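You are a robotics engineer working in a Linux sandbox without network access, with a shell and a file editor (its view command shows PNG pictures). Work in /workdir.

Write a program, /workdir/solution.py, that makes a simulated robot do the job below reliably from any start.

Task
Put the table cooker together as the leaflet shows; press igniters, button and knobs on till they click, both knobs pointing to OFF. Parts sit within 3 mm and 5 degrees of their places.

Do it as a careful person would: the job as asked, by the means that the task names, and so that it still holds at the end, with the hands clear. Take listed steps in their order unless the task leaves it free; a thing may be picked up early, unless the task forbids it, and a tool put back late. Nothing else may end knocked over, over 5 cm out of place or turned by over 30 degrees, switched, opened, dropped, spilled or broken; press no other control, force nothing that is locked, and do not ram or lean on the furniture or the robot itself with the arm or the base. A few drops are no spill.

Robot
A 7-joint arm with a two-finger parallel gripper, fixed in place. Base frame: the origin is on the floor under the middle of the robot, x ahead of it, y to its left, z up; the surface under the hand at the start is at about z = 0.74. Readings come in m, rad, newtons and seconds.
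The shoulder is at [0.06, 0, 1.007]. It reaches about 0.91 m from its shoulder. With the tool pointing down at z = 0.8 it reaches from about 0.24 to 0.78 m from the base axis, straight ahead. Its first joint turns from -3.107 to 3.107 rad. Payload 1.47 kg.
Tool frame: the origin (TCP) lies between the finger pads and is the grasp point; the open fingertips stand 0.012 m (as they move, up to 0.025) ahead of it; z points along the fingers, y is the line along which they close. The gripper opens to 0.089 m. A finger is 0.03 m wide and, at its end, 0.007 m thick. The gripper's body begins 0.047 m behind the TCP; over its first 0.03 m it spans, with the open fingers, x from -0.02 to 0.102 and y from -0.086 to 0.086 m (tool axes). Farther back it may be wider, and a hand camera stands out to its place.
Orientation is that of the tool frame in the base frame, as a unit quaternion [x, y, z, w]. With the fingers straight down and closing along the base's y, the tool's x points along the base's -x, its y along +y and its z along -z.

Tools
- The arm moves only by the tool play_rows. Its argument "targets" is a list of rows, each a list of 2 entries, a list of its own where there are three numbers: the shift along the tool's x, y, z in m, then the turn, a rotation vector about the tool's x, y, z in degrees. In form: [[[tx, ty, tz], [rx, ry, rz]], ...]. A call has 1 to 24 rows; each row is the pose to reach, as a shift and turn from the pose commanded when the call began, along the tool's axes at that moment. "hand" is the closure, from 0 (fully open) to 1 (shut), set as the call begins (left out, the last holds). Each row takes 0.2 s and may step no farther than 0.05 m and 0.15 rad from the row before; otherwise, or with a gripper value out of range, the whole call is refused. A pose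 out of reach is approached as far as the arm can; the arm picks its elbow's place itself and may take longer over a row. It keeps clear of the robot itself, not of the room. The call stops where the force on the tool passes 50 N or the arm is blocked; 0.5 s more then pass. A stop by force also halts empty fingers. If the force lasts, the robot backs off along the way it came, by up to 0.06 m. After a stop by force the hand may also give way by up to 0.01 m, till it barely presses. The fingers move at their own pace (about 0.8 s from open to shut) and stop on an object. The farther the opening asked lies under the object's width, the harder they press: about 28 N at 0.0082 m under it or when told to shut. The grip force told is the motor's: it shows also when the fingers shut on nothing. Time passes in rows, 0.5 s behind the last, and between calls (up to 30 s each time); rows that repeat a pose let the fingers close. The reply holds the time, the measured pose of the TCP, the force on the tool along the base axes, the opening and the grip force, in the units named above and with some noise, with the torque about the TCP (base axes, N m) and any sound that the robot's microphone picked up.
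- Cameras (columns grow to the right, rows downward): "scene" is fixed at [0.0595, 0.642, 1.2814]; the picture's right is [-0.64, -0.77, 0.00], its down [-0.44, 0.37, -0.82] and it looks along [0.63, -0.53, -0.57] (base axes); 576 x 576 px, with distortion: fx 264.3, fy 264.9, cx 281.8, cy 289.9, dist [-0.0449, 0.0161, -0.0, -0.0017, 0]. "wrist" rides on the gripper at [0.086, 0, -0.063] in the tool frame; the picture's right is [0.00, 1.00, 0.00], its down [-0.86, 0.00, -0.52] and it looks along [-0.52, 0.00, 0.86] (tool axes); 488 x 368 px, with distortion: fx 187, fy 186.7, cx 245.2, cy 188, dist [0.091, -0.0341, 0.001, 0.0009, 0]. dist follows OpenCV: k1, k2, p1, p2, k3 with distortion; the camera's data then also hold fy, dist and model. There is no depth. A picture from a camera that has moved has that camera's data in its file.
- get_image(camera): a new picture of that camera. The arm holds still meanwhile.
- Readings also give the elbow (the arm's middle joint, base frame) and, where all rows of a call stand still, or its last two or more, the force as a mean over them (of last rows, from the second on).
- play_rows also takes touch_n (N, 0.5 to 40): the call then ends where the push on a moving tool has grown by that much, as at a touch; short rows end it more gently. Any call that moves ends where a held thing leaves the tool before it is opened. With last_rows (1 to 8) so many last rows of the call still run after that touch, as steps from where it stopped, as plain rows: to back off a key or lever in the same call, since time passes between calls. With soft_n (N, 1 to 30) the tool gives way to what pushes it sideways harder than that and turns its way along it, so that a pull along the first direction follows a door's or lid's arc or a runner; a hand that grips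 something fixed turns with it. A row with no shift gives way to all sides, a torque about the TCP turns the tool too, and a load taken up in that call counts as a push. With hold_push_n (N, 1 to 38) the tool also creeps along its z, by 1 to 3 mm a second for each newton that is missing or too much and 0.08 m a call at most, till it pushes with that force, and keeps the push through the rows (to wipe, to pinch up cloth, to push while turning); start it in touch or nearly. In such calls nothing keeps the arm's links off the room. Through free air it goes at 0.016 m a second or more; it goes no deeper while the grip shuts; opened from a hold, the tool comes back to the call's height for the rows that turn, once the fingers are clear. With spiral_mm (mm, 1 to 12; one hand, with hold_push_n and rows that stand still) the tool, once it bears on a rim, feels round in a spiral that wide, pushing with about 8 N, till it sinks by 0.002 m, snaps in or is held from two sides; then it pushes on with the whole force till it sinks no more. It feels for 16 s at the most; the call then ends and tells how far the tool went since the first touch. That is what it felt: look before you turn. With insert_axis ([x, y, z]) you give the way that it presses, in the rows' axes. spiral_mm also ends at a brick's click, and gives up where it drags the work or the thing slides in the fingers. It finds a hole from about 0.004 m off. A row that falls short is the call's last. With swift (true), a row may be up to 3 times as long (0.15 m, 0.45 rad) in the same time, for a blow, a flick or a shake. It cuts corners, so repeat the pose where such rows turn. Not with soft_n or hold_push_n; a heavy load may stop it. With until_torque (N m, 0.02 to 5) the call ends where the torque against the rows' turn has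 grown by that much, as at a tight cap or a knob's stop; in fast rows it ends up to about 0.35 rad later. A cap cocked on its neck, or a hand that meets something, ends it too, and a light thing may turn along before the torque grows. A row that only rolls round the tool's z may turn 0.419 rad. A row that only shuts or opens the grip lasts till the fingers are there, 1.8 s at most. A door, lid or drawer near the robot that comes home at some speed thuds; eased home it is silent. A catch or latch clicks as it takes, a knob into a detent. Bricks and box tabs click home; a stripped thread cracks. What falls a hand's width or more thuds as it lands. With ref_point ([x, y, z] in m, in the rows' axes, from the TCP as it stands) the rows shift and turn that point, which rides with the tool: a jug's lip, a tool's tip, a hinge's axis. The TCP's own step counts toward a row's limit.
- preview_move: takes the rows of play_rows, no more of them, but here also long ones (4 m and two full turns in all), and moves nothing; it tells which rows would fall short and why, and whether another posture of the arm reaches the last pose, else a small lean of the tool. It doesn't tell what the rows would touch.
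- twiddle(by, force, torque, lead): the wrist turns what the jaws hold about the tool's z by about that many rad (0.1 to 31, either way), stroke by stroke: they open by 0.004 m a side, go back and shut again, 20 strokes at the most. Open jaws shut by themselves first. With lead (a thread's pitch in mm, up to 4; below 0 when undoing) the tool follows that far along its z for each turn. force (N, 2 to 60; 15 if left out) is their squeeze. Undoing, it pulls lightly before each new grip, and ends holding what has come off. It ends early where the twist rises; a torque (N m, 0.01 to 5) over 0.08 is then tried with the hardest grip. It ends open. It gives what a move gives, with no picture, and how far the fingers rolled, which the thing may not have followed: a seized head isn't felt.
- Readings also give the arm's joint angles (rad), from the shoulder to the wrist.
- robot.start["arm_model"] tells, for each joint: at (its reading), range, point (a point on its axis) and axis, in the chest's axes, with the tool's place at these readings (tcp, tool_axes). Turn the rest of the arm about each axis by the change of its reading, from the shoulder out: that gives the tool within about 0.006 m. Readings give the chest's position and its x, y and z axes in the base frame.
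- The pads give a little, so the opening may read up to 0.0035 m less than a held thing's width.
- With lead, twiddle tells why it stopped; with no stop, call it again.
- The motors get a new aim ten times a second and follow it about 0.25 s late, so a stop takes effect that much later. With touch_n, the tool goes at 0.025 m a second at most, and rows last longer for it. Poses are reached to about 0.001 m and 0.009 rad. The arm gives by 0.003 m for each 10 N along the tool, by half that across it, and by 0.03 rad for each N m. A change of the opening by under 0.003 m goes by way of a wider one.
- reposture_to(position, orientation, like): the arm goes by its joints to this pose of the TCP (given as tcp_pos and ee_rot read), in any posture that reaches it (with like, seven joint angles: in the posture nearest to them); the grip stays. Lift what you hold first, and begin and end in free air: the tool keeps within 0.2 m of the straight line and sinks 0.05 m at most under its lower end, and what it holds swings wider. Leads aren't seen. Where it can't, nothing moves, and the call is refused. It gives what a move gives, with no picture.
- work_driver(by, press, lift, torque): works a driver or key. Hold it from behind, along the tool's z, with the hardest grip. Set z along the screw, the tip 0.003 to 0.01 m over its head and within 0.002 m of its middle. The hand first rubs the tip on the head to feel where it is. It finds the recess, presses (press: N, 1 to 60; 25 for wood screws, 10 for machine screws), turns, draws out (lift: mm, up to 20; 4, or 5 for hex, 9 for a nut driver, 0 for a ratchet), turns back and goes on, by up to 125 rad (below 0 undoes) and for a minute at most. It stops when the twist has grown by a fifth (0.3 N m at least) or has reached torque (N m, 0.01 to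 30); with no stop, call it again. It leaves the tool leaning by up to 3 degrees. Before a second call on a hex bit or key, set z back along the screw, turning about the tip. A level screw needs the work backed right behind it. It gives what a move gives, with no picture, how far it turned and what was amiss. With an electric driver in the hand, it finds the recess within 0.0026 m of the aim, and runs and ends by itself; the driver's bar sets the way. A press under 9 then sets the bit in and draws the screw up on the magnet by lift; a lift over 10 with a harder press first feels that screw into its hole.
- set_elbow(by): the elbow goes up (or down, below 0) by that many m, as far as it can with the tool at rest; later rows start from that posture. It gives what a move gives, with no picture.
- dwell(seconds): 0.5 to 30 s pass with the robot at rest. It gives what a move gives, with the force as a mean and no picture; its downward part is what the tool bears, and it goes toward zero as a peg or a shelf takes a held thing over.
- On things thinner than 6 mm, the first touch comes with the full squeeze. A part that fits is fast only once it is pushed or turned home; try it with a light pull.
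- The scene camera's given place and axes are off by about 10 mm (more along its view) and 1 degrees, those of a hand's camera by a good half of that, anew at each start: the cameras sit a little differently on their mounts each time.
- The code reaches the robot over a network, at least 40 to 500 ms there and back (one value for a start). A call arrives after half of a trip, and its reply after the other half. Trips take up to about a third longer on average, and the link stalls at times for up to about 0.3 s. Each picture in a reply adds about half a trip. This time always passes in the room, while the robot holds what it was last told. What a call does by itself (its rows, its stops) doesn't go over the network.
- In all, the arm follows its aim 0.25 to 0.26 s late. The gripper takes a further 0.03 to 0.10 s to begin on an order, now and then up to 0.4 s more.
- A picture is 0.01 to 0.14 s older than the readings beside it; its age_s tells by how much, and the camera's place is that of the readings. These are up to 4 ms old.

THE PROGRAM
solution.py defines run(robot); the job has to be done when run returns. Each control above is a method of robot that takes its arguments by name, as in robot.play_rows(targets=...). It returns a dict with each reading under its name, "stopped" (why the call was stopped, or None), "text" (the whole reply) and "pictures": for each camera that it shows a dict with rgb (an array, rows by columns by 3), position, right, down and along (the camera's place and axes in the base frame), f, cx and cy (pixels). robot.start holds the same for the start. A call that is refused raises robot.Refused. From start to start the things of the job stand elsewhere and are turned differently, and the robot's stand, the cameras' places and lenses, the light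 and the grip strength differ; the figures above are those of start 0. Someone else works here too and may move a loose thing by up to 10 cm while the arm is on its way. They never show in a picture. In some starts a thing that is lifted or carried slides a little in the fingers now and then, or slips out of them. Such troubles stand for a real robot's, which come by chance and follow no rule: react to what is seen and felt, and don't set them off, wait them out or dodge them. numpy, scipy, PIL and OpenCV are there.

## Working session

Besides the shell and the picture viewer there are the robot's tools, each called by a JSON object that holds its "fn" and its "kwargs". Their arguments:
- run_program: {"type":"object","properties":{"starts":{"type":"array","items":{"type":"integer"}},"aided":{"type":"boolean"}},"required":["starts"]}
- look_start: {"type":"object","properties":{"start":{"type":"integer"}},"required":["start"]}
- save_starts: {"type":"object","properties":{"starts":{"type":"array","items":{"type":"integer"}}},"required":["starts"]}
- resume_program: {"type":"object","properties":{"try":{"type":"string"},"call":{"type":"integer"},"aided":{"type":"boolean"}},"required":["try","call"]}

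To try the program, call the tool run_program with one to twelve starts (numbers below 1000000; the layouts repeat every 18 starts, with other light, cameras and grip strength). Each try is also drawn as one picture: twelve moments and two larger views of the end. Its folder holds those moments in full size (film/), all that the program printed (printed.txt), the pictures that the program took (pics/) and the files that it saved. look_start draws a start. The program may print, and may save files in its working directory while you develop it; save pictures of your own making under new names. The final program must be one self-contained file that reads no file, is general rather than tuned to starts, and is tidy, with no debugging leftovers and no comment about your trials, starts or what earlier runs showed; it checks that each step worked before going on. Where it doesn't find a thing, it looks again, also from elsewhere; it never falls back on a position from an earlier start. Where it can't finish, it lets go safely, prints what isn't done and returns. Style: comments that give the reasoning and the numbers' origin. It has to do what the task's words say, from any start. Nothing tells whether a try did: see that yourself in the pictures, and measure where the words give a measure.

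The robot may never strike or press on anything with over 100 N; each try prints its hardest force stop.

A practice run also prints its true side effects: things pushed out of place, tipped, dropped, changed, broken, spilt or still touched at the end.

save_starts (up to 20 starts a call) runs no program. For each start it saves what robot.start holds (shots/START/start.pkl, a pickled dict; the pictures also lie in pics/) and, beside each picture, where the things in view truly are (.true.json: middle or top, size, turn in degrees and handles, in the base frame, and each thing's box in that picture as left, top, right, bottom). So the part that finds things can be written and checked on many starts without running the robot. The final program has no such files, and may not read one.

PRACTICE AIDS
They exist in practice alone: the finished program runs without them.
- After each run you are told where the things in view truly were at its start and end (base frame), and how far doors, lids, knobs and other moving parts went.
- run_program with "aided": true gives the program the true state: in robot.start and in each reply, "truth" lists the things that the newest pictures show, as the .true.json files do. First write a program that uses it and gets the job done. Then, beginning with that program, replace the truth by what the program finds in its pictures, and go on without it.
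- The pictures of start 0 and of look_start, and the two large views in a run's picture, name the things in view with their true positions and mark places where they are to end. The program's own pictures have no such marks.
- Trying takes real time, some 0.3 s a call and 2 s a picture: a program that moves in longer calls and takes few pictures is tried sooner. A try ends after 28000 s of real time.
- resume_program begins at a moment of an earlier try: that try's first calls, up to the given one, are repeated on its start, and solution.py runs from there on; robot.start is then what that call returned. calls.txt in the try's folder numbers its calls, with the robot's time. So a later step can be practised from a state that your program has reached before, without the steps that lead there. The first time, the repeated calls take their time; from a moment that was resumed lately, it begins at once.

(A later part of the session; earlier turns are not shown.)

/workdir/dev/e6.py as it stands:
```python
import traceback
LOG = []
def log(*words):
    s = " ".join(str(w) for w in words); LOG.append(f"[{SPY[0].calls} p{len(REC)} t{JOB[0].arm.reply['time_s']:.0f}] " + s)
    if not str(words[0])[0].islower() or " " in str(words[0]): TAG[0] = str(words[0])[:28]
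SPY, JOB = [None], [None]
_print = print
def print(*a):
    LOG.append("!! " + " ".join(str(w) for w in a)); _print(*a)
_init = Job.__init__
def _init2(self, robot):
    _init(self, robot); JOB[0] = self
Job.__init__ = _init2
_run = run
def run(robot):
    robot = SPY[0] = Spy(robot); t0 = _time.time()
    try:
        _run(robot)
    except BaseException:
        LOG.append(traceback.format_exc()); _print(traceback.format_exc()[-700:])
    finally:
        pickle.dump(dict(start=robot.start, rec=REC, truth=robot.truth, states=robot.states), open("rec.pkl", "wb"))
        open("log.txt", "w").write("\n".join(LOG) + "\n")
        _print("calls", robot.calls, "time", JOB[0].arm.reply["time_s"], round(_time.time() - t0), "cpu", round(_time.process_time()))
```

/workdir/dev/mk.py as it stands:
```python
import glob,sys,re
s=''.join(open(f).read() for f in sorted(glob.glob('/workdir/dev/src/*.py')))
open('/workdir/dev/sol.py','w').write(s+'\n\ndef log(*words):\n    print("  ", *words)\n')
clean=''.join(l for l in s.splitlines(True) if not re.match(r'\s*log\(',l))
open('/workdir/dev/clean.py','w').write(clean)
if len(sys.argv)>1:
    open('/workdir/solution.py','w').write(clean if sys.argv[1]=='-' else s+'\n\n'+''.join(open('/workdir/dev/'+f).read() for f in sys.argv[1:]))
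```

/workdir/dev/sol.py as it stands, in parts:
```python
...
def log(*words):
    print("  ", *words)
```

```bash
cd /workdir/runs; cat > /tmp/d14.py <<'EOF'
import glob,re
import numpy as np
E={'igniter':9,'ring':11,'body':15,'crown':5.5,'cap':6,'support':7.5,'knob':8,'button':8}
for f in sorted(glob.glob('0[123]*/log.txt')):
    if f[:3] in ('030','031','032') or '029_start158' in f: continue
    L=open(f).read().split('\n'); name=''; ih=''
    for i,l in enumerate(L):
        m=re.search(r'\] (.*) (direct|halt) R.*lean (\d+) (\d+)',l)
        if m: name=m.group(1); lean=m.group(4)
        if 'in hand' in l: ih=l.split('in hand')[1]
        m=re.search(r'\] touch ([-\d.]+) drop ([\d.]+)',l)
        if m and name:
            e=E[name.split()[-1]]; h=float(m.group(1))
            sp=L[i+1].split('spiral')[1][:28] if 'spiral' in L[i+1] else ''
            v=re.findall(r'\[([^\]]*)\]',ih)
            try: x=np.array(v[1].split(),float); mv=float(ih.split()[-1])
            except: continue
            so=np.hypot(*np.array(re.findall(r'\[([^\]]*)\]',sp)[0].split(),float)[:2]) if sp else 0
            if h>e+1.5 or so>1.8 or (mv>1.8 and name.split()[-1] not in('ring','support')): print(f[:12],name,lean,'|',ih,'| extra',round(h-e,1),sp)
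EOF
python3 /tmp/d14.py | cut -c1-170
```

```text
013_start26/ large flame crown 0 |  [0.63 0.31] [ 0.4  0.1 -0.4] [-0.2 -0.7 -0. ] 0.6 | extra -0.4  [-2.  -0.6  0. ] False None
017_start55/ small flame crown 0 |  [0.5  0.28] [-0.1  0.3 -0.1] [-0.3 -0.8 -0. ] 0.4 | extra -0.6  [-2.9 -0.5  2.5] False stop
017_start55/ small flame cap 0 |  [0.56 0.57] [-0.6  0.3 -0.8] [-0.2  0.4  0. ] 1.0 | extra 0.0  [-1.  -2.   0.1] False stop
017_start56/ spark button 0 |  [0.55 0.44] [-1.6  0.   0.1] [-0.   0.5 -0. ] 1.6 | extra 0.6  [ 0.4  2.6 -0.3] True stopp
017_start57/ small flame cap 10 |  [0.79 0.62] [-0.1 -0.1  0.3] [-0.  -1.8  0. ] 0.5 | extra 0.8  [ 1.6 -2.5  0.7] False None
017_start60/ small burner body 0 |  [0.66 0.45] [ 0.1  0.4 -0.2] [ 0.1  1.1 -0. ] 0.6 | extra -1.0  [-2.3 -0.7 -0.9] False stop
017_start60/ left gas knob 0 |  [0.66 0.49] [-0.6  0.5  0.2] [-0.2  1.9  0. ] 0.8 | extra 1.9  [0.3 0.3 1.3] True stopped 
017_start65/ left drip ring 0 |  [0.38 0.29] [-0.2  0.6 -0.4] [ 0.2 -1.   0.1] 0.9 | extra 0.6  [-2.2 -5.9  6. ] False None
017_start65/ left drip ring 0 |  [0.91 0.73] [-0.1  0.3 -0.1] [-0.4 -0.5 -0. ] 0.5 | extra 5.0 
017_start65/ left drip ring 0 |  [0.9  0.73] [-0.1 -0.   0.3] [0.2 0.  0. ] 0.2 | extra 5.3 
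017_start65/ left drip ring 0 |  [0.92 0.75] [-0.2 -0.   0.5] [0.3 0.  0.1] 0.3 | extra 5.3 
017_start65/ left drip ring 0 |  [0.93 0.77] [ 0.4  0.4 -0.2] [-0.1  0.1 -0.1] 0.7 | extra 4.8 
017_start65/ left drip ring 0 |  [0.88 0.71] [-0.1  0.1  0.3] [-0.2  0.  -0. ] 0.2 | extra 4.6 
017_start65/ left drip ring 0 |  [0.93 0.76] [-0.1  0.1  0.5] [-0.3  0.  -0.1] 0.3 | extra 4.9 
017_start65/ left drip ring 0 |  [0.91 0.75] [-0.4  0.1 -0.3] [0.  0.3 0.1] 0.6 | extra 4.6 
017_start65/ left drip ring 0 |  [0.54 0.77] [ 0.4 -0.  -1.1] [-1.2 -3.7  0. ] 2.4 | extra 4.8 
017_start65/ left drip ring 0 |  [0.89 0.72] [-0.2  0.1  0.5] [-0.3  0.  -0.1] 0.3 | extra 4.7 
017_start65/ left drip ring 0 |  [0.9  0.73] [0.2 0.3 0.1] [ 0.1 -0.2  0. ] 0.4 | extra 5.8 
017_start65/ left drip ring 0 |  [0.62 0.7 ] [ 0.3  0.1 -0.1] [ 1.2 -4.3  0. ] 2.3 | extra 5.8 
017_start65/ left drip ring 0 |  [0.92 0.75] [-0.2  0.   0.5] [ 0.4 -0.   0.1] 0.2 | extra 6.1 
017_start65/ left drip ring 0 |  [0.93 0.76] [ 0.   0.2 -0.3] [-0.  -0.1  0. ] 0.3 | extra 5.1 
017_start65/ left drip ring 0 |  [0.93 0.76] [-0.1 -0.   0.3] [0.2 0.  0. ] 0.2 | extra 4.9 
017_start65/ left drip ring 0 |  [0.9  0.73] [-0.1 -0.   0.4] [ 0.3 -0.1  0.1] 0.2 | extra 5.5 
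017_start65/ left drip ring 0 |  [0.93 0.76] [ 0.5  0.8 -0.3] [0.1 0.1 0.1] 1.1 | extra 4.6 
017_start65/ left drip ring 0 |  [0.93 0.76] [-0.2 -0.1  0.9] [0.6 0.1 0. ] 0.5 | extra 4.9 
017_start65/ left drip ring 0 |  [0.92 0.75] [-0.3 -0.1  0.9] [0.6 0.1 0.1] 0.5 | extra 5.0 
018_start55/ left gas knob 56 |  [0.51 0.4 ] [-0.   0.  -0.4] [ 0.1 -0.6 -0.1] 0.4 | extra 4.3 
018_start55/ left gas knob 56 |  [0.51 0.34] [ 0.1 -0.   0. ] [-0.3  2.1  0.3] 0.5 | extra -2.4  [ 5.  10.4  2.8] False None
018_start55/ right gas knob 0 |  [0.72 0.36] [-0.2  0.2  0.1] [0.1 1.5 0.2] 0.4 | extra 3.1  [-0.1  0.8  2.8] True stopp
018_start61/ left pan support 0 |  [0.65 0.48] [0.1 0.1 0. ] [ 0.5 -0.1 -0. ] 0.4 | extra 2.6  [5.9 1.9 4.1] False stopped
018_start62/ large flame crown 0 |  [0.62 0.45] [-0.1  0.1 -0.3] [-0.2  0.2  0. ] 0.4 | extra 5.0 
018_start62/ large flame crown 0 |  [0.6  0.42] [-0.4 -0.  -0.2] [-0.3  0.2  0. ] 0.4 | extra 5.0 
018_start62/ large flame crown 0 |  [0.61 0.44] [-0.2  0.  -0.3] [-0.2  0.2  0. ] 0.4 | extra 5.0 
018_start62/ large flame crown 0 |  [0.63 0.29] [-0.6  0.1  0.1] [-0.  -0.1 -0. ] 0.7 | extra 4.9 
018_start62/ large flame crown 0 |  [0.62 0.34] [-0.3  0.1 -0.4] [ 0.3 -1.   0. ] 0.6 | extra 4.4 
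018_start62/ large flame crown 0 |  [0.59 0.26] [-0.4  0.1 -0.3] [ 0.2 -0.8  0. ] 0.6 | extra 4.7 
018_start62/ large flame crown 0 |  [0.58 0.41] [-0.3  0.1 -0.2] [-0.1  0.  -0. ] 0.4 | extra 4.2 
018_start62/ large flame crown 0 |  [0.58 0.25] [-0.2  0.1 -0.3] [ 0.2 -0.9  0. ] 0.5 | extra 4.0  [1.5 0.7 2.8] False stopped
018_start62/ large flame cap 0 |  [0.74 0.59] [-0.7  0.  -0.1] [ 0.1  0.5 -0. ] 0.7 | extra 4.8 
018_start62/ left pan support 0 |  [0.23 0.06] [-1.2  0.1 -0.8] [0.1 1.3 0.6] 1.4 | extra 4.4 
018_start62/ left pan support 0 |  [0.53 0.51] [-0.9  0.  -0.1] [-1.   0.2  0.3] 1.2 | extra 4.5 
018_start62/ left pan support 0 |  [0.55 0.52] [-0.6  0.  -1. ] [ 0.6 -0.5 -0.2] 1.6 | extra 3.1  [ 7.1 -0.5  5.2] False stop
018_start62/ left pan support 0 |  [0.55 0.52] [-1.5 -0.1 -0.3] [ 0.2 -0.2 -0.2] 1.7 | extra 3.1  [ 7.8 -2.2  2.5] False stop
018_start62/ left pan support 10 |  [0.66 0.49] [0.3 0.1 0.2] [ 0.3  0.4 -0.2] 0.8 | extra 6.8 
018_start62/ left pan support 10 |  [0.68 0.51] [-0.1 -0.  -0.1] [-0.2  1.2  0.1] 1.2 | extra 7.5 
018_start62/ left pan support 10 |  [0.7  0.53] [0.  0.1 0. ] [-0.2  1.   0.1] 1.1 | extra 7.4 
019_start72/ spark button 0 |  [0.46 0.2 ] [-0.5  0.4  0.3] [-0.1  0.7  0. ] 0.7 | extra 1.2  [-0.3  2.3  0.4] True stopp
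019_start73/ right gas knob 20 |  [0.76 0.59] [-0.5  0.3  0. ] [-0.4 -1.1  0.2] 0.7 | extra 1.9  [-0.5 -0.2  0.7] True stopp
019_start74/ small flame cap 20 |  [0.59 0.45] [-0.5 -0.  -0. ] [ 0.1 -0.3  0. ] 0.5 | extra -2.0  [ 1.2  2.4 -0.8] False None
019_start74/ spark button 0 |  [0.35 0.25] [-1.6 -0.1  0.1] [-0.1  0.2  0. ] 1.6 | extra -0.3  [ 0.4  1.8 -0. ] True stopp
019_start76/ large burner body 0 |  [0.74 0.57] [ 0.6 -0.  -0.5] [-0.1  0.5  0. ] 0.8 | extra -0.6  [-2.2 -0.6 -0.9] False stop
019_start78/ small burner body 56 |  [0.88 0.71] [-0.2  0.2  0.3] [-0.  -0.9 -0. ] 0.5 | extra -0.9  [-1.8  0.8 -0.7] False stop
019_start82/ left gas knob 0 |  [0.6  0.39] [-0.6  0.1  0.4] [-0.4  0.1  0.1] 0.7 | extra 2.6  [ 1.3 -0.2  1.8] True stopp
026_start128 left gas knob 0 |  [0.65 0.48] [ 0.8 -0.2  0.1] [-0.3  1.4  0.5] 1.0 | extra 1.1  [1.8 0.5 0.3] True stopped 
026_start128 spark button 0 |  [0.64 0.59] [-0.8 -0.2  0.1] [ 0.  -0.1  0. ] 0.8 | extra 0.3  [0.2 2.1 0. ] True stopped 
026_start129 small burner body 20 |  [0.68 0.51] [ 0.7  0.3 -0.3] [-0.3  0.2 -0.1] 0.8 | extra -0.6  [-1.8 -0.7 -0.7] False stop
026_start129 spark button 10 |  [0.35 0.13] [-1.  -0.   0.1] [-0.   1.3  0. ] 0.9 | extra 1.6  [-0.2  0.5  0.8] True stopp
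027_start134 small flame crown 0 |  [0.55 0.39] [-0.7  0.1 -0.2] [ 0.1 -0.7  0. ] 0.8 | extra -2.0  [-2.3 -1.5 -0.7] False stop
027_start134 right pan support 0 |  [0.73 0.57] [-0.2 -0.1 -0.3] [ 0.1 -0.3 -0.3] 0.7 | extra -0.5  [-2.7 -1.7 -0. ] False stop
027_start155 left gas knob 0 |  [0.74 0.57] [ 0.4 -0.   0. ] [-0.  -1.1 -0.3] 0.3 | extra 0.6  [-1.8  0.3  0.4] True stopp
027_start155 spark button 0 |  [0.53 0.37] [-1.1 -0.1 -0.1] [ 0.1 -0.3  0. ] 1.1 | extra 1.0  [0.2 2.4 0.2] True stopped 
028_start142 small flame cap 20 |  [0.71 0.54] [ 1.1  0.3 -0.1] [-0.1 -2.2 -0.1] 1.2 | extra -1.5  [-2.6 -3.8 -0. ] False stop
028_start142 right gas knob 0 |  [0.8  0.63] [ 0.2  0.4 -0.1] [-0.1  0.8  0.3] 0.6 | extra 1.1  [-1.7 -0.9  0.5] True stopp
028_start144 small burner body 0 |  [0.6  0.56] [1.  0.  0.7] [-0.   3.5  0. ] 1.6 | extra 2.3  [ 2.1  1.7 -0.6] False None
028_start144 small flame crown 20 |  [0.57 0.38] [-0.   0.1  0.1] [-0.1 -0.7  0. ] 0.2 | extra -2.2  [ 1.9  1.9 -0.5] False stop
028_start144 right gas knob 0 |  [0.73 0.58] [1.5 0.5 0.4] [ 0.4  1.5 -0.5] 1.9 | extra 4.7 
028_start147 large burner body 0 |  [0.77 0.6 ] [ 1.1 -0.1 -0.9] [-0.1  0.2 -0. ] 1.4 | extra -1.1  [-1.6 -2.8 -1.4] False stop
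028_start148 left gas knob 0 |  [0.7  0.44] [1.5 0.3 0.7] [ 0.3 -0.1 -0. ] 1.6 | extra 2.7  [-0.8  0.6  2.7] True stopp
028_start149 right gas knob 0 |  [0.64 0.56] [1.1 0.4 0.3] [0.4 1.3 0.1] 1.4 | extra 1.4  [-2.5  0.2  0.8] True stopp
029_start151 large flame crown 0 |  [0.59 0.37] [ 0.4  0.4 -0.1] [ 0.2 -0.4  0. ] 0.6 | extra -2.5  [-2.3 -1.3 -0.2] False None
033_start161 left gas knob 0 |  [0.86 0.69] [-0.6 -0.   0.7] [-0.   1.4 -0.1] 0.8 | extra 2.1  [-0.6  1.   1. ] True stopp
033_start162 left drip ring 40 |  [0.83 0.64] [-0.1  0.1  0.1] [0.1 0.2 0. ] 0.3 | extra -1.2  [-1.2  2.6  9.7] False None
033_start162 left drip ring 40 |  [0.79 0.61] [ 0.6  0.1 -0. ] [-0.3  0.5 -0.3] 0.9 | extra -0.7  [-3.   1.1 10.2] False None
033_start162 left drip ring 40 |  [0.8  0.58] [ 0.3  0.  -0. ] [-0.5  0.9 -0.4] 0.9 | extra -0.7  [-1.4  2.4 10.1] False None
033_start162 small burner body 0 |  [0.83 0.65] [ 0.1  0.5 -0.5] [ 0.1 -0.6  0. ] 0.7 | extra -1.1  [-1.9  0.4 -1.6] False stop
033_start191 spark button 0 |  [0.6  0.43] [-0.5  0.1  0. ] [-0.   0.1  0. ] 0.5 | extra 1.2  [-0.1  2.3  0.4] True stopp
034_start172 right igniter 0 |  [0.42 0.25] [-0.3 -0.   0. ] [-0.1 -0.1 -0. ] 0.3 | extra 0.0  [2.8 6.7 1.8] False stopped
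034_start172 right igniter 0 |  [0.56 0.39] [ 0.3 -0.2 -0. ] [-0.1  0.9  0. ] 0.4 | extra 2.0  [0.6 0.  1.9] True stopped 
034_start172 large flame cap 0 |  [0.66 0.59] [ 0.4  0.1 -0.4] [ 0.5 -2.3  0. ] 0.8 | extra 0.0  [-0.   2.2 -0.3] False stop
034_start172 left gas knob 0 |  [0.63 0.34] [-0.1  0.2  0.4] [0.1 0.2 0. ] 0.4 | extra 1.6  [ 0.5 -0.1  2.2] True stopp
034_start181 small flame crown 0 |  [0.6  0.45] [-1.3 -0.2 -0.2] [ 0.1 -1.5  0. ] 1.5 | extra -0.9  [-1.9 -1.1 -0.8] False stop
034_start181 left gas knob 0 |  [0.62 0.54] [0.2 0.1 0.3] [ 0.5  0.9 -0.5] 0.5 | extra 2.7  [-1.1 -0.4  2.1] True stopp
034_start182 small flame cap 0 |  [0.75 0.58] [-0.3 -0.  -0. ] [ 0.2 -0.7  0. ] 0.4 | extra 0.3  [-2.  -2.4  0.1] False None
034_start182 right gas knob 0 |  [0.55 0.46] [1.6 0.  0.6] [0.3 2.2 0.1] 2.0 | extra 4.9 
034_start182 right gas knob 0 |  [0.66 0.49] [0.  0.1 0.3] [0.1 1.3 0.1] 0.5 | extra 5.1 
034_start182 right gas knob 0 |  [0.59 0.51] [0.  0.2 0.3] [0.1 1.4 0.2] 0.5 | extra 4.8 
```

```bash
cd /workdir/runs; cat > /tmp/d14.py <<'EOF'
import glob,re
import numpy as np
rows=[]
for f in sorted(glob.glob('0[123]*/log.txt')):
    if f[:3] <'017': continue
    txt=open(f).read(); L=txt.split('\n'); name=''; ih=''
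    for i,l in enumerate(L):
        m=re.search(r'\] (.*) (direct|halt) R.*tilt (\d+) lean (\d+) (\d+) roll (\S+) (\S+)',l)
        if m: name=m.group(1); lean=m.group(5); roll=float(m.group(7))-float(m.group(6)); n=0
        m=re.search(r't(\d+)\] grip (\S+) \S+ (\[.*?\])',l)
        if m: t0=int(m.group(1)); w=m.group(2); off=m.group(3)
        m=re.search(r't(\d+)\] touch ([-\d.]+) drop ([\d.]+)',l)
        if m and 'knob' in name and n==0:
            h=float(m.group(2)); n=1
            rows.append((round(h-8 if h>5.5 else h,1),f[:12],name[:5],lean,w,off,round(roll,1),int(m.group(1))-t0,'rim' if h>5.5 else 'in','slip' if 'slipped' in txt else ''))
rows.sort()
for r in rows[::4]+rows[-22:]: print(*r)
print(len(rows))
EOF
python3 /tmp/d14.py | cut -c1-170
```

```text
-0.9 034_start182 left  0 11.7 [-0.   0.7  0.2] -1.0 10 rim slip
-0.4 029_start154 left  0 12.2 [ 0.7 -0.  -0.4] 0.1 12 rim slip
-0.3 033_start174 left  0 12.0 [-0.1 -0.3  0.6] -0.6 8 rim 
-0.1 026_start120 right 0 12.0 [-0.3 -0.1 -0.5] 0.1 10 rim 
0.0 019_start73/ left  0 12.0 [-0.1  0.6  0.1] 0.3 14 rim slip
0.1 034_start172 right 0 12.0 [-0.2 -0.4 -0.5] 0.7 11 rim slip
0.3 018_start59/ right 0 12.0 [-0.3  0.9 -0.7] -0.8 11 in 
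0.3 033_start191 right 0 12.0 [ 0.1 -0.2  0.1] 0.5 13 in 
0.4 017_start60/ right 0 12.0 [ 0.2 -0.5 -0.1] 0.0 12 rim 
0.4 026_start127 right 20 29.8 [-0.1  0.  -0.4] -1.8 14 rim 
0.5 017_start56/ left  0 11.8 [-0.2 -0.2 -0.5] 0.0 11 in 
0.5 029_start152 left  0 11.7 [-0.4 -0.2 -0.5] -2.9 19 in 
0.5 034_start177 left  10 11.8 [ 0.4 -0.1  0.2] 1.8 18 in 
0.6 027_start140 right 0 12.6 [-0.3 -0.2 -0.7] 1.6 16 rim 
0.7 019_start81/ left  0 11.9 [ 0.1  0.1 -0.1] 0.8 11 in slip
0.7 027_start139 left  0 11.9 [0.6 0.7 0.2] -1.8 14 in slip
0.7 029_start154 right 0 12.2 [-0.2 -0.1 -0. ] 0.7 10 rim slip
0.8 017_start57/ left  10 12.3 [ 1.6 -0.9 -1. ] -0.2 11 rim 
0.8 027_start133 left  0 12.0 [ 0.1 -0.4 -0.1] 0.9 15 in 
0.8 034_start170 left  0 11.8 [ 0.2  0.2 -0.3] -2.8 16 in 
0.9 018_start65/ right 0 11.8 [-0.2 -0.1 -0.6] 0.1 11 in 
0.9 029_start153 right 0 30.4 [-0.6  0.2  0.1] 3.0 14 rim 
1.0 029_start157 left  0 12.0 [-0.3  0.3 -0. ] -1.8 12 rim slip
1.1 019_start80/ right 0 12.0 [-0.6  1.9  0.1] -1.7 15 rim slip
1.1 029_start156 left  0 11.8 [ 0.1 -0.2  0. ] -1.0 14 rim 
1.2 026_start128 right 0 11.9 [ 0.6 -1.1 -0.4] 2.0 16 rim slip
1.3 018_start65/ left  0 12.2 [-0.8 -0.  -0. ] 0.0 12 in 
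1.3 028_start147 left  0 11.9 [-1.  -0.9 -0.6] 0.8 10 rim 
1.3 034_start179 left  0 30.3 [ 0.2 -0.2  0.3] 2.6 14 rim 
1.4 028_start146 left  0 12.3 [ 0.4  0.1 -0.1] -1.0 14 rim 
1.6 017_start58/ left  0 11.8 [-0.3  0.1  0.5] 0.3 13 in 
1.9 017_start60/ left  0 12.1 [ 0.2 -0.3 -0.1] 0.1 9 rim 
2.1 033_start161 left  0 30.1 [-0.5 -0.2 -0.6] 3.0 17 rim slip
2.6 027_start138 left  0 12.1 [-0.3  0.7 -0.1] -0.7 15 in 
2.8 028_start146 right 0 11.8 [ 0.4  0.1 -0.7] 2.0 18 in 
4.1 019_start83/ right 0 12.2 [ 0.5 -0.2 -0.1] 0.5 11 in 
4.9 034_start182 right 0 12.0 [ 0.   0.4 -0.5] 2.0 14 rim slip
1.9 019_start73/ right 20 29.9 [-0.1 -0.3 -0.4] -1.8 16 rim slip
1.9 033_start163 left  20 11.9 [0.4 0.2 0.1] -1.5 12 in 
2.0 029_start151 left  0 12.1 [-0.4 -0.6  0.6] 0.9 13 in 
2.1 033_start161 left  0 30.1 [-0.5 -0.2 -0.6] 3.0 17 rim slip
2.3 018_start59/ left  0 12.2 [-0.5  0.2 -0.4] -3.0 20 in 
2.5 029_start168 right 0 12.2 [ 0.3 -0.  -0.5] -2.1 17 in slip
2.6 019_start82/ left  0 11.8 [-0.5 -0.2 -0. ] -0.1 18 rim slip
2.6 027_start138 left  0 12.1 [-0.3  0.7 -0.1] -0.7 15 in 
2.7 017_start56/ right 0 12.2 [ 0.1 -0.6  0.4] -0.1 11 in 
2.7 028_start148 left  0 11.9 [ 0.   0.2 -0.3] 0.3 11 rim 
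2.7 034_start181 left  0 12.1 [-0.4 -0.4 -0.3] 0.3 14 rim 
2.8 028_start146 right 0 11.8 [ 0.4  0.1 -0.7] 2.0 18 in 
2.9 026_start130 left  0 11.9 [-0.4  0.1  0.2] 0.3 10 in 
3.1 018_start55/ right 0 11.9 [ 0.2 -0.1 -0.2] 0.1 11 rim slip
3.3 018_start63/ left  0 12.2 [-0.2 -0.4 -0.1] -2.9 18 in slip
4.1 019_start83/ right 0 12.2 [ 0.5 -0.2 -0.1] 0.5 11 in 
4.1 028_start145 left  20 11.9 [-0.4  0.  -0.1] -1.5 12 in slip
4.3 018_start55/ left  56 30.5 [-0.7  0.2  0.4] -1.4 14 rim slip
4.7 028_start144 right 0 11.7 [ 1.4  0.1 -0.3] -2.1 13 rim slip
4.9 034_start182 right 0 12.0 [ 0.   0.4 -0.5] 2.0 14 rim slip
5.3 018_start62/ left  0 11.9 [0.7 0.3 0.3] -2.8 21 in slip
5.3 027_start134 left  0 11.9 [ 0.9 -0.2 -0.1] -2.8 18 in 
147
```

```bash
cd /workdir/dev; python3 mk.py rec.py e6.py
```

```text
(no output)
```

{"fn": "run_program", "kwargs": {"starts": [183,184,185,187,178,180,200,204,209]}}

```text
start 183: the program ran to its end; ended at 675 s after 415 calls; force stops 0; side effects: none; picture: runs/035_start183/film.png
truly, at the start (base frame, m): table cooker middle [0.333, 0.381, 0.774], turned -45.0 degrees; drip ring middle [0.192, 0.73, 0.754], turned 31.0 degrees; large burner body middle [0.13, 0.353, 0.753], turned 22.0 degrees; large flame crown middle [0.139, 0.603, 0.754], turned -80.0 degrees; large flame cap middle [0.078, 0.527, 0.754], turned 71.0 degrees; pan support middle [-0.07, 0.632, 0.765], turned 28.0 degrees; drip ring middle [0.691, 0.163, 0.754], turned -90.0 degrees; small burner body middle [0.656, 0.305, 0.759], turned 92.0 degrees; small flame crown middle [0.556, 0.245, 0.754], turned 91.0 degrees; small flame cap middle [0.263, 0.202, 0.746], turned -180.0 degrees; pan support middle [0.539, 0.005, 0.765], turned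 -97.0 degrees; igniter middle [0.18, 0.281, 0.75], turned 157.0 degrees; gas knob middle [0.05, 0.429, 0.759], turned 27.0 degrees; igniter middle [0.215, 0.269, 0.75], turned 164.0 degrees; gas knob middle [0.47, 0.207, 0.759], turned -82.0 degrees; spark button middle [0.329, 0.109, 0.747], turned 58.0 degrees
truly, at the end (base frame, m): table cooker middle [0.333, 0.381, 0.774], turned -45.0 degrees; drip ring middle [0.284, 0.451, 0.795], turned -59.0 degrees; large burner body middle [0.284, 0.451, 0.799], turned 12.0 degrees; large flame crown middle [0.285, 0.451, 0.814], turned -99.0 degrees; large flame cap middle [0.285, 0.45, 0.82], turned 41.0 degrees; pan support middle [0.282, 0.452, 0.813], turned -45.0 degrees; drip ring middle [0.403, 0.331, 0.795], turned -59.0 degrees; small burner body middle [0.404, 0.331, 0.799], turned 50.0 degrees; small flame crown middle [0.404, 0.331, 0.814], turned 106.0 degrees; small flame cap middle [0.405, 0.332, 0.82], turned -180.0 degrees; pan support middle [0.404, 0.331, 0.813], turned -45.0 degrees; igniter middle [0.383, 0.311, 0.797], turned 142.0 degrees; gas knob middle [0.21, 0.378, 0.811], turned -45.0 degrees; gas knob middle [0.33, 0.258, 0.811], turned -45.0 degrees; spark button middle [0.27, 0.318, 0.808], turned 87.0 degrees; yellow prep board middle [0.549, 0.151, 0.747], turned -45.0 degrees
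The cooker is assembled.
calls 415 time 674.5 1034 cpu 44

start 184: the program ran to its end; ended at 505 s after 368 calls; force stops 0; side effects: none; picture: runs/035_start184/film.png
truly, at the start (base frame, m): table cooker middle [0.555, 0.084, 0.774], turned -90.0 degrees; drip ring middle [0.739, 0.435, 0.752], turned 42.0 degrees; large burner body middle [0.662, 0.313, 0.761], turned 90.0 degrees; large flame crown middle [0.384, 0.077, 0.746], turned -167.0 degrees; large flame cap middle [0.517, 0.314, 0.754], turned -90.0 degrees; pan support middle [0.397, 0.52, 0.765], turned 77.0 degrees; drip ring middle [0.647, -0.367, 0.754], turned 104.0 degrees; small burner body middle [0.696, -0.258, 0.761], turned -116.0 degrees; small flame crown middle [0.596, -0.223, 0.754], turned -107.0 degrees; small flame cap middle [0.522, -0.156, 0.754], turned -61.0 degrees; pan support middle [0.461, -0.353, 0.769], turned -13.0 degrees; igniter middle [0.544, 0.48, 0.758], turned -107.0 degrees; gas knob middle [0.441, 0.29, 0.759], turned -60.0 degrees; igniter middle [0.401, -0.067, 0.75], turned 130.0 degrees; gas knob middle [0.441, -0.147, 0.759], turned -72.0 degrees; spark button middle [0.36, -0.035, 0.747], turned 160.0 degrees
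truly, at the end (base frame, m): table cooker middle [0.555, 0.084, 0.774], turned -90.0 degrees; drip ring middle [0.57, 0.0, 0.795], turned 26.0 degrees; large burner body middle [0.57, 0.169, 0.799], turned 76.0 degrees; large flame crown middle [0.57, 0.169, 0.814], turned -167.0 degrees; large flame cap middle [0.571, 0.169, 0.82], turned -120.0 degrees; pan support middle [0.57, 0.0, 0.813], turned 0.0 degrees; drip ring middle [0.57, 0.168, 0.795], turned 164.0 degrees; small burner body middle [0.57, 0.0, 0.799], turned -101.0 degrees; small flame crown middle [0.571, -0.001, 0.814], turned -77.0 degrees; small flame cap middle [0.57, -0.001, 0.82], turned -49.0 degrees; pan support middle [0.57, 0.171, 0.813], turned 0.0 degrees; igniter middle [0.541, -0.001, 0.797], turned -152.0 degrees; gas knob middle [0.466, 0.169, 0.811], turned -90.0 degrees; gas knob middle [0.466, -0.001, 0.811], turned -90.0 degrees; spark button middle [0.466, 0.084, 0.808], turned 175.0 degrees; table cooker leaflet middle [0.85, 0.118, 0.873], turned -90.0 degrees
The cooker is assembled.
calls 368 time 505.1 736 cpu 41

start 185: the program ran to its end; ended at 744 s after 409 calls; force stops 0; side effects: none; picture: runs/035_start185/film.png
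truly, at the start (base frame, m): table cooker middle [0.505, 0.134, 0.774], turned -90.0 degrees; drip ring middle [0.567, 0.607, 0.752], turned 164.0 degrees; large burner body middle [0.609, 0.408, 0.761], turned -60.0 degrees; large flame crown middle [0.353, 0.57, 0.754], turned -2.0 degrees; large flame cap middle [0.623, 0.485, 0.754], turned -178.0 degrees; pan support middle [0.341, 0.422, 0.769], turned -51.0 degrees; drip ring middle [0.68, -0.232, 0.753], turned 75.0 degrees; small burner body middle [0.543, -0.122, 0.761], turned 129.0 degrees; small flame crown middle [0.562, -0.29, 0.754], turned 21.0 degrees; small flame cap middle [0.467, -0.096, 0.754], turned -90.0 degrees; pan support middle [0.444, -0.314, 0.765], turned 85.0 degrees; igniter middle [0.36, 0.163, 0.75], turned 78.0 degrees; gas knob middle [0.315, 0.214, 0.751], turned 111.0 degrees; igniter middle [0.576, -0.212, 0.758], turned 57.0 degrees; gas knob middle [0.322, 0.08, 0.751], turned -127.0 degrees; spark button middle [0.357, -0.004, 0.747], turned 166.0 degrees
truly, at the end (base frame, m): table cooker middle [0.505, 0.134, 0.774], turned -90.0 degrees; drip ring middle [0.519, 0.219, 0.795], turned 103.0 degrees; large burner body middle [0.519, 0.219, 0.799], turned -61.0 degrees; large flame crown middle [0.519, 0.219, 0.814], turned -32.0 degrees; large flame cap middle [0.519, 0.219, 0.82], turned 137.0 degrees; pan support middle [0.52, 0.22, 0.813], turned -90.0 degrees; drip ring middle [0.52, 0.049, 0.795], turned 105.0 degrees; small burner body middle [0.519, 0.049, 0.799], turned 144.0 degrees; small flame crown middle [0.52, 0.048, 0.814], turned 51.0 degrees; small flame cap middle [0.52, 0.049, 0.82], turned -75.0 degrees; pan support middle [0.519, 0.05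, 0.813], turned 90.0 degrees; igniter middle [0.491, 0.219, 0.797], turned 78.0 degrees; gas knob middle [0.416, 0.219, 0.811], turned -90.0 degrees; igniter middle [0.491, 0.049, 0.797], turned 70.0 degrees; gas knob middle [0.415, 0.049, 0.811], turned -90.0 degrees; spark button middle [0.416, 0.134, 0.808], turned 180.0 degrees
large flame cap: it slipped out of the fingers
The cooker is assembled.
calls 409 time 743.6 937 cpu 52

start 187: the program ran to its end; ended at 606 s after 410 calls; force stops 0; side effects: none; picture: runs/035_start187/film.png
truly, at the start (base frame, m): table cooker middle [0.368, 0.416, 0.774], turned -45.0 degrees; drip ring middle [0.11, 0.746, 0.754], turned -174.0 degrees; large burner body middle [0.149, 0.341, 0.753], turned 153.0 degrees; large flame crown middle [0.219, 0.621, 0.754], turned -151.0 degrees; large flame cap middle [0.117, 0.523, 0.754], turned 135.0 degrees; pan support middle [-0.02, 0.597, 0.765], turned 35.0 degrees; drip ring middle [0.745, 0.159, 0.754], turned 146.0 degrees; small burner body middle [0.721, 0.38, 0.753], turned 55.0 degrees; small flame crown middle [0.343, 0.204, 0.746], turned -125.0 degrees; small flame cap middle [0.482, 0.195, 0.754], turned 46.0 degrees; pan support middle [0.581, 0.053, 0.769], turned 67.0 degrees; igniter middle [0.099, 0.412, 0.75], turned -87.0 degrees; gas knob middle [0.065, 0.44, 0.755], turned 32.0 degrees; igniter middle [0.239, 0.301, 0.75], turned -61.0 degrees; gas knob middle [0.558, 0.296, 0.759], turned 172.0 degrees; spark button middle [0.3, 0.244, 0.747], turned 166.0 degrees
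truly, at the end (base frame, m): table cooker middle [0.368, 0.416, 0.774], turned -45.0 degrees; drip ring middle [0.32, 0.487, 0.795], turned -115.0 degrees; large burner body middle [0.319, 0.487, 0.799], turned 136.0 degrees; large flame crown middle [0.32, 0.487, 0.814], turned -166.0 degrees; large flame cap middle [0.319, 0.487, 0.82], turned 104.0 degrees; pan support middle [0.318, 0.488, 0.813], turned -45.0 degrees; drip ring middle [0.44, 0.366, 0.795], turned -124.0 degrees; small flame crown middle [0.44, 0.367, 0.814], turned -111.0 degrees; small flame cap middle [0.44, 0.367, 0.82], turned 61.0 degrees; pan support middle [0.438, 0.367, 0.813], turned 135.0 degrees; igniter middle [0.419, 0.347, 0.797], turned -70.0 degrees; gas knob middle [0.245, 0.414, 0.811], turned -45.0 degrees; gas knob middle [0.365, 0.293, 0.811], turned -45.0 degrees; spark button middle [0.305, 0.353, 0.808], turned 167.0 degrees; table cooker leaflet middle [0.563, 0.626, 0.873], turned -42.0 degrees; yellow prep board middle [0.584, 0.187, 0.747], turned -45.0 degrees
The cooker is assembled.
calls 410 time 605.9 854 cpu 44

start 178: the program ran to its end; ended at 580 s after 351 calls; force stops 0; side effects: none; picture: runs/035_start178/film.png
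truly, at the start (base frame, m): table cooker middle [0.333, 0.452, 0.774], turned -45.0 degrees; drip ring middle [0.109, 0.808, 0.754], turned -33.0 degrees; large burner body middle [0.26, 0.74, 0.761], turned -121.0 degrees; large flame crown middle [0.199, 0.692, 0.754], turned 98.0 degrees; large flame cap middle [0.144, 0.588, 0.754], turned -45.0 degrees; pan support middle [-0.02, 0.672, 0.769], turned 52.0 degrees; drip ring middle [0.676, 0.283, 0.754], turned 146.0 degrees; small burner body middle [0.586, 0.38, 0.761], turned -45.0 degrees; small flame crown middle [0.499, 0.311, 0.754], turned -156.0 degrees; small flame cap middle [0.704, 0.41, 0.746], turned -57.0 degrees; pan support middle [0.564, 0.122, 0.769], turned 15.0 degrees; igniter middle [-0.078, 0.564, 0.75], turned -135.0 degrees; gas knob middle [0.211, 0.327, 0.751], turned -72.0 degrees; igniter middle [0.402, 0.248, 0.758], turned -120.0 degrees; gas knob middle [0.293, 0.268, 0.751], turned 18.0 degrees; spark button middle [0.483, 0.003, 0.747], turned 127.0 degrees
truly, at the end (base frame, m): table cooker middle [0.333, 0.452, 0.774], turned -45.0 degrees; drip ring middle [0.285, 0.522, 0.795], turned -64.0 degrees; large burner body middle [0.284, 0.523, 0.799], turned -137.0 degrees; large flame crown middle [0.284, 0.523, 0.814], turned 83.0 degrees; large flame cap middle [0.284, 0.523, 0.82], turned -78.0 degrees; pan support middle [0.284, 0.523, 0.813], turned 45.0 degrees; drip ring middle [0.404, 0.401, 0.795], turned 177.0 degrees; small burner body middle [0.404, 0.402, 0.799], turned -30.0 degrees; small flame crown middle [0.404, 0.402, 0.814], turned -96.0 degrees; small flame cap middle [0.403, 0.402, 0.82], turned -56.0 degrees; pan support middle [0.403, 0.403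, 0.813], turned 45.0 degrees; igniter middle [0.383, 0.382, 0.797], turned 164.0 degrees; gas knob middle [0.21, 0.449, 0.811], turned -45.0 degrees; igniter middle [0.263, 0.502, 0.797], turned -30.0 degrees; gas knob middle [0.33, 0.329, 0.811], turned -46.0 degrees; spark button middle [0.27, 0.389, 0.808], turned 157.0 degrees
The cooker is assembled.
calls 351 time 580.0 787 cpu 42

start 180: the program ran to its end; ended at 649 s after 383 calls; force stops 0; side effects: none; picture: runs/035_start180/film.png
truly, at the start (base frame, m): table cooker middle [0.555, 0.184, 0.774], turned -90.0 degrees; drip ring middle [0.637, 0.599, 0.754], turned 127.0 degrees; large burner body middle [0.753, 0.441, 0.753], turned 37.0 degrees; large flame crown middle [0.51, 0.428, 0.754], turned 52.0 degrees; large flame cap middle [0.369, 0.232, 0.746], turned 174.0 degrees; pan support middle [0.463, 0.567, 0.769], turned 97.0 degrees; drip ring middle [0.711, -0.159, 0.754], turned 173.0 degrees; small burner body middle [0.485, -0.141, 0.761], turned -30.0 degrees; small flame crown middle [0.365, -0.075, 0.753], turned 0.0 degrees; small flame cap middle [0.482, -0.033, 0.754], turned -180.0 degrees; pan support middle [0.495, -0.275, 0.765], turned 151.0 degrees; igniter middle [0.36, 0.165, 0.75], turned 179.0 degrees; gas knob middle [0.357, 0.407, 0.759], turned 166.0 degrees; igniter middle [0.406, 0.119, 0.75], turned -65.0 degrees; gas knob middle [0.359, 0.02, 0.751], turned 146.0 degrees; spark button middle [0.373, 0.091, 0.747], turned 6.0 degrees
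truly, at the end (base frame, m): table cooker middle [0.555, 0.184, 0.774], turned -90.0 degrees; drip ring middle [0.569, 0.27, 0.795], turned 111.0 degrees; large burner body middle [0.57, 0.27, 0.799], turned 22.0 degrees; large flame crown middle [0.57, 0.269, 0.814], turned 37.0 degrees; large flame cap middle [0.569, 0.269, 0.82], turned 173.0 degrees; pan support middle [0.57, 0.269, 0.813], turned -1.0 degrees; drip ring middle [0.57, 0.099, 0.795], turned -171.0 degrees; small burner body middle [0.57, 0.099, 0.799], turned 0.0 degrees; small flame crown middle [0.57, 0.099, 0.814], turned 16.0 degrees; small flame cap middle [0.57, 0.098, 0.82], turned -90.0 degrees; pan support middle [0.569, 0.1, 0.813], turned 180.0 degrees; gas knob middle [0.466, 0.269, 0.811], turned -90.0 degrees; igniter middle [0.541, 0.269, 0.797], turned -80.0 degrees; gas knob middle [0.466, 0.099, 0.811], turned -90.0 degrees; spark button middle [0.466, 0.184, 0.808], turned 7.0 degrees; table cooker leaflet middle [0.838, 0.17, 0.873], turned -90.0 degrees
The cooker is assembled.
calls 383 time 648.9 864 cpu 42

start 200: the program ran to its end; ended at 754 s after 507 calls; force stops 0; side effects: none; picture: runs/035_start200/film.png
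truly, at the start (base frame, m): table cooker middle [0.455, 0.134, 0.774], turned -90.0 degrees; drip ring middle [0.565, 0.591, 0.753], turned 148.0 degrees; large burner body middle [0.52, 0.439, 0.761], turned 94.0 degrees; large flame crown middle [0.722, 0.377, 0.746], turned -92.0 degrees; large flame cap middle [0.444, 0.397, 0.754], turned -36.0 degrees; pan support middle [0.333, 0.553, 0.769], turned 21.0 degrees; drip ring middle [0.596, -0.221, 0.754], turned -127.0 degrees; small burner body middle [0.379, -0.081, 0.761], turned 158.0 degrees; small flame crown middle [0.286, 0.212, 0.746], turned 95.0 degrees; small flame cap middle [0.286, -0.023, 0.746], turned 126.0 degrees; pan support middle [0.405, -0.267, 0.769], turned 71.0 degrees; igniter middle [0.378, 0.386, 0.758], turned 86.0 degrees; gas knob middle [0.248, 0.405, 0.751], turned 81.0 degrees; igniter middle [0.408, -0.145, 0.758], turned -113.0 degrees; gas knob middle [0.271, 0.085, 0.751], turned -160.0 degrees; spark button middle [0.484, -0.119, 0.755], turned 100.0 degrees
truly, at the end (base frame, m): table cooker middle [0.483, 0.125, 0.774], turned -92.0 degrees; drip ring middle [0.501, 0.208, 0.795], turned 86.0 degrees; large burner body middle [0.501, 0.209, 0.799], turned 77.0 degrees; large flame crown middle [0.5, 0.209, 0.814], turned 140.0 degrees; large flame cap middle [0.5, 0.21, 0.82], turned -53.0 degrees; pan support middle [0.501, 0.209, 0.813], turned -2.0 degrees; drip ring middle [0.497, 0.039, 0.795], turned -126.0 degrees; small burner body middle [0.497, 0.039, 0.799], turned -138.0 degrees; small flame crown middle [0.497, 0.039, 0.814], turned 49.0 degrees; small flame cap middle [0.498, 0.039, 0.82], turned -159.0 degrees; pan support middle [0.497,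 0.039, 0.813], turned 88.0 degrees; igniter middle [0.472, 0.21, 0.797], turned 10.0 degrees; gas knob middle [0.392, 0.042, 0.811], turned -91.0 degrees; igniter middle [0.468, 0.04, 0.797], turned -84.0 degrees; gas knob middle [0.397, 0.212, 0.811], turned -91.0 degrees; spark button middle [0.395, 0.127, 0.808], turned 128.0 degrees
left igniter: the cooker was no longer where it had been seen
right drip ring: it slipped out of the fingers
right drip ring: it slipped out of the fingers
large flame crown: it slipped out of the fingers
large flame crown: it doesn't sit in its place
The cooker is assembled.
calls 507 time 753.7 1043 cpu 64

start 204: the program ran to its end; ended at 921 s after 549 calls; force stops 0; side effects: none; picture: runs/035_start204/film.png
truly, at the start (base frame, m): table cooker middle [0.455, -0.166, 0.774], turned -90.0 degrees; drip ring middle [0.54, 0.199, 0.754], turned -90.0 degrees; large burner body middle [0.579, 0.038, 0.761], turned -87.0 degrees; large flame crown middle [0.72, 0.194, 0.746], turned -51.0 degrees; large flame cap middle [0.263, 0.069, 0.752], turned -162.0 degrees; pan support middle [0.354, 0.24, 0.769], turned 10.0 degrees; drip ring middle [0.531, -0.571, 0.754], turned 113.0 degrees; small burner body middle [0.751, -0.406, 0.753], turned -150.0 degrees; small flame crown middle [0.286, -0.27, 0.746], turned -98.0 degrees; small flame cap middle [0.272, -0.191, 0.746], turned 53.0 degrees; pan support middle [0.36, -0.531, 0.769], turned -78.0 degrees; igniter middle [0.507, 0.292, 0.745], turned -175.0 degrees; gas knob middle [0.405, 0.098, 0.759], turned -45.0 degrees; gas knob middle [0.469, -0.375, 0.759], turned 151.0 degrees; spark button middle [0.409, -0.407, 0.755], turned 109.0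 degrees; green prep board middle [0.445, 0.149, 0.747], turned -90.0 degrees
truly, at the end (base frame, m): table cooker middle [0.484, -0.173, 0.774], turned -89.0 degrees; drip ring middle [0.498, -0.086, 0.795], turned -120.0 degrees; large burner body middle [0.498, -0.087, 0.799], turned -149.0 degrees; large flame crown middle [0.499, -0.088, 0.814], turned -110.0 degrees; large flame cap middle [0.499, -0.088, 0.82], turned 169.0 degrees; pan support middle [0.497, -0.088, 0.813], turned 1.0 degrees; drip ring middle [0.502, -0.258, 0.795], turned -141.0 degrees; small flame crown middle [0.502, -0.258, 0.814], turned -75.0 degrees; small flame cap middle [0.501, -0.258, 0.82], turned 69.0 degrees; pan support middle [0.502, -0.259, 0.813], turned 1.0 degrees; igniter middle [0.473, -0.258, 0.797], turned -66.0 degrees; gas knob middle [0.394, -0.089, 0.811], turned -89.0 degrees; igniter middle [0.469, -0.088, 0.797], turned 99.0 degrees; gas knob middle [0.397, -0.259, 0.811], turned -89.0 degrees; spark button middle [0.396, -0.174, 0.808], turned 126.0 degrees; table cooker leaflet middle [0.75, -0.143, 0.873], turned -88.0 degrees
left igniter: the cooker was no longer where it had been seen
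small burner body: the fingers met something on their way down
large flame crown: it slipped out of the fingers
right pan support: it slipped out of the fingers
No loose pan support is known; looking over the table again.
The cooker is assembled.
calls 549 time 920.4 1240 cpu 70

start 209: the program ran to its end; ended at 668 s after 470 calls; force stops 0; side effects: none; picture: runs/035_start209/film.png
truly, at the start (base frame, m): table cooker middle [0.505, 0.234, 0.774], turned -90.0 degrees; drip ring middle [0.626, 0.605, 0.754], turned 124.0 degrees; large burner body middle [0.648, 0.482, 0.761], turned -106.0 degrees; large flame crown middle [0.553, 0.464, 0.754], turned -90.0 degrees; large flame cap middle [0.467, 0.464, 0.754], turned -90.0 degrees; pan support middle [0.401, 0.7, 0.765], turned 162.0 degrees; drip ring middle [0.675, -0.166, 0.754], turned -26.0 degrees; small burner body middle [0.598, -0.041, 0.761], turned 13.0 degrees; small flame crown middle [0.329, 0.196, 0.746], turned -167.0 degrees; small flame cap middle [0.54, -0.034, 0.754], turned 97.0 degrees; pan support middle [0.441, -0.15, 0.769], turned 177.0 degrees; igniter middle [0.525, 0.69, 0.745], turned -5.0 degrees; gas knob middle [0.322, 0.357, 0.751], turned -78.0 degrees; igniter middle [0.637, -0.068, 0.758], turned -95.0 degrees; gas knob middle [0.333, -0.188, 0.759], turned -120.0 degrees; spark button middle [0.343, 0.275, 0.747], turned 118.0 degrees
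truly, at the end (base frame, m): table cooker middle [0.505, 0.234, 0.774], turned -90.0 degrees; drip ring middle [0.52, 0.319, 0.795], turned 139.0 degrees; large burner body middle [0.52, 0.319, 0.799], turned -124.0 degrees; large flame crown middle [0.52, 0.318, 0.814], turned -105.0 degrees; large flame cap middle [0.521, 0.318, 0.82], turned -108.0 degrees; pan support middle [0.52, 0.319, 0.813], turned 90.0 degrees; drip ring middle [0.521, 0.149, 0.795], turned 4.0 degrees; small burner body middle [0.52, 0.149, 0.799], turned 30.0 degrees; small flame crown middle [0.52, 0.149, 0.814], turned 179.0 degrees; small flame cap middle [0.521, 0.149, 0.82], turned 143.0 degrees; pan support middle [0.518, 0.149, 0.813], turned -180.0 degrees; gas knob middle [0.416, 0.319, 0.811], turned -90.0 degrees; igniter middle [0.491, 0.319, 0.797], turned -98.0 degrees; gas knob middle [0.416, 0.149, 0.811], turned -90.0 degrees; spark button middle [0.416, 0.234, 0.808], turned 148.0 degrees; table cooker leaflet middle [0.795, 0.21, 0.873], turned -92.0 degrees
small flame cap: it slipped out of the fingers
The cooker is assembled.
calls 470 time 667.5 947 cpu 59
```

```bash
cd /workdir/runs; grep -B7 -A6 "doesn't sit" 035_start200/log.txt | cut -c1-200; echo; grep -B4 -A3 "met something" 035_start204/log.txt | cut -c1-200; echo; grep -B4 -A22 "right pan support: it sl" 035_start204/log.txt | cut -c1-200;  grep -h "short\|stop:\|pull" 035*/log.txt | cut -c1-200
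```

```text
[269 p57 t423] cooker [-0.4  0.9  0. ] 0.74
[274 p57 t428] over [ 0.6 -0.3 -0.4] [ 0.3 -0.  -0.3]
[275 p57 t430] touch 4.5 drop 0.0 False
[276 p57 t438] spiral [ 2.1 -0.1  3.2] False stopped in row 4: it sank and bears again, or is held from t
[281 p58 t443] seated [-9.7  3.7  0. ] [-0.5  0.9  0. ] [0.19 0.23 0.34] 
[287 p61 t453] seated [-2.4  2.5  0.1] [ 0.5  0.7 -0. ] [0.29 0.29 0.42] 
[294 p64 t465] fallen [([0.505, 0.21, 0.816], 7, 2, np.float64(0.61))]
!! large flame crown: it doesn't sit in its place
[294 p64 t465] large flame crown direct R 0.55 tilt 7 lean 7 0 roll -0.1 -0.1 [0.502 0.209 0.807]
[296 p65 t472] hover [-0.  -0.1  0.1] 7 0.61 0.59 3
[302 p65 t480] grip 54.9 56.0 [-0.3 -0.2 -0.1] [-0.4, 0.5, 2.2]
[307 p66 t485] in hand [0.58 0.37] [-0.5  0.3 -0.2] [-0.3 -2.1 -0. ] 0.9
[307 p66 t485] cooker [-0.1  0.5  0. ] 0.78
[310 p66 t488] over [ 0.2 -0.1 -0. ] [-0.3  0.3  0. ]

[222 p51 t403] hover [-0.4  0.2 -0. ] 0 0.67 0.67 2
[228 p51 t411] short by [-0.5  0.9 -5.1] stopped in row 8: the force on the tool changed by as much as was asked; the commanded pose now lies on the row's line, as far along as the tool got
[230 p51 t417] untwist [ 0.  -0.5 -0.3  2.4 -0.2  1.3  0.2]
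[231 p51 t419] untwisted [-0.4 -0.5 -0.   2.4 -0.   1.2  0. ]
!! small burner body: the fingers met something on their way down
[238 p54 t432] small burner body direct R 0.85 tilt 0 lean 64 64 roll -1.3 -0.1 [ 0.502 -0.257  0.785]
[240 p55 t439] hover [ 0.  -0.4  0. ] 0 0.69 0.58 3
[248 p55 t449] grip 33.0 34.0 [ 0.2 -0.9  0.7] [-0.8, 0.0, 0.4]

[404 p76 t687] right pan support direct R 0.64 tilt 0 lean 0 0 roll 0.3 -0.5 [ 0.502 -0.257  0.792]
[406 p77 t692] hover [-0.   0.1  0.2] 0 0.67 0.68 3
[413 p77 t701] grip 6.0 5.6 [-0.1  0.4  0.2] [-0.1, -0.5, 0.4]
[416 p77 t706] stop: stopped in row 9: the held thing left the tool; the commanded pose is now the measured one
!! right pan support: it slipped out of the fingers
[416 p77 t706] lost at [ 0.401 -0.434  0.862] 0.0
[423 p80 t718] fallen []
!! No loose pan support is known; looking over the table again.
[442 p89 t750] right pan support direct R 0.75 tilt 5 lean 5 0 roll 0.4 -0.6 [ 0.502 -0.257  0.792]
[444 p90 t761] hover [-0.1  0.1  0.2] 5 0.71 0.77 3
[454 p90 t773] grip 6.2 5.6 [ 0.2 -0.1 -0.5] [0.4, 0.4, 0.6]
[458 p91 t781] in hand [0.78 0.61] [0.1 0.2 0. ] [ 0.1  0.1 -0. ] 0.2
[458 p91 t781] cooker [-0.5 -0.3  0. ] 0.9
[463 p91 t786] over [-1.1 -0.6 -0.5] [ 0.  -0.1  0.1]
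[464 p91 t790] touch 0.6 drop 0.0 False
[468 p92 t794] seated [-1.7 -0.2  0.1] [ 0.  -0.   0.1] [0.82 0.87 0.85] 
[468 p92 t794] left gas knob direct R 0.42 tilt 0 lean 0 0 roll -0.5 -0.3 [ 0.394 -0.089  0.799]
[470 p93 t797] hover [-0.2 -0.3  0.1] 0 0.51 0.6 3
[477 p93 t807] grip 12.0 11.2 [ 0.1  0.4 -0.1] [-0.1, -0.6, 0.7]
[481 p94 t812] in hand [0.68 0.45] [-0.3  0.2  0.3] [ 0.2 -0.2  0. ] 0.5
[481 p94 t812] cooker [-0.7 -0.3  0. ] 0.89
[486 p94 t818] over [-0.8 -0.1  0.1] [-0.2 -0.2  0.1]
[487 p94 t820] touch 9.4 drop 0.0 False
[488 p94 t822] spiral [-0.9 -0.3  0.8] True stopped in row 4: it sank and bears again, or is held from t
[492 p95 t826] seated [-1.  -0.2  0. ] [-0.   0.   2.2] [0.73 0.71 0.72] 1.4
[492 p95 t826] right gas knob direct R 0.6 tilt 0 lean 0 0 roll 1.3 -0.7 [ 0.398 -0.259  0.799]
[494 p96 t832] hover [-0.2  0.1  0.1] 0 0.55 0.57 3
[232 p46 t425] stop: stopped in row 9: the held thing left the tool; the commanded pose is now the measured one
[135 p35 t215] stop: stopped in row 2: the held thing left the tool; the commanded pose is now the measured one
[152 p39 t242] stop: stopped in row 2: the held thing left the tool; the commanded pose is now the measured one
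[243 p52 t372] stop: stopped in row 3: the held thing left the tool; the commanded pose is now the measured one
[228 p51 t411] short by [-0.5  0.9 -5.1] stopped in row 8: the force on the tool changed by as much as was asked; the commanded pose now lies on the row's line, as far along as the tool got
[275 p58 t496] stop: stopped in row 3: the held thing left the tool; the commanded pose is now the measured one
[416 p77 t706] stop: stopped in row 9: the held thing left the tool; the commanded pose is now the measured one
[307 p59 t456] stop: stopped in row 3: the held thing left the tool; the commanded pose is now the measured one
```

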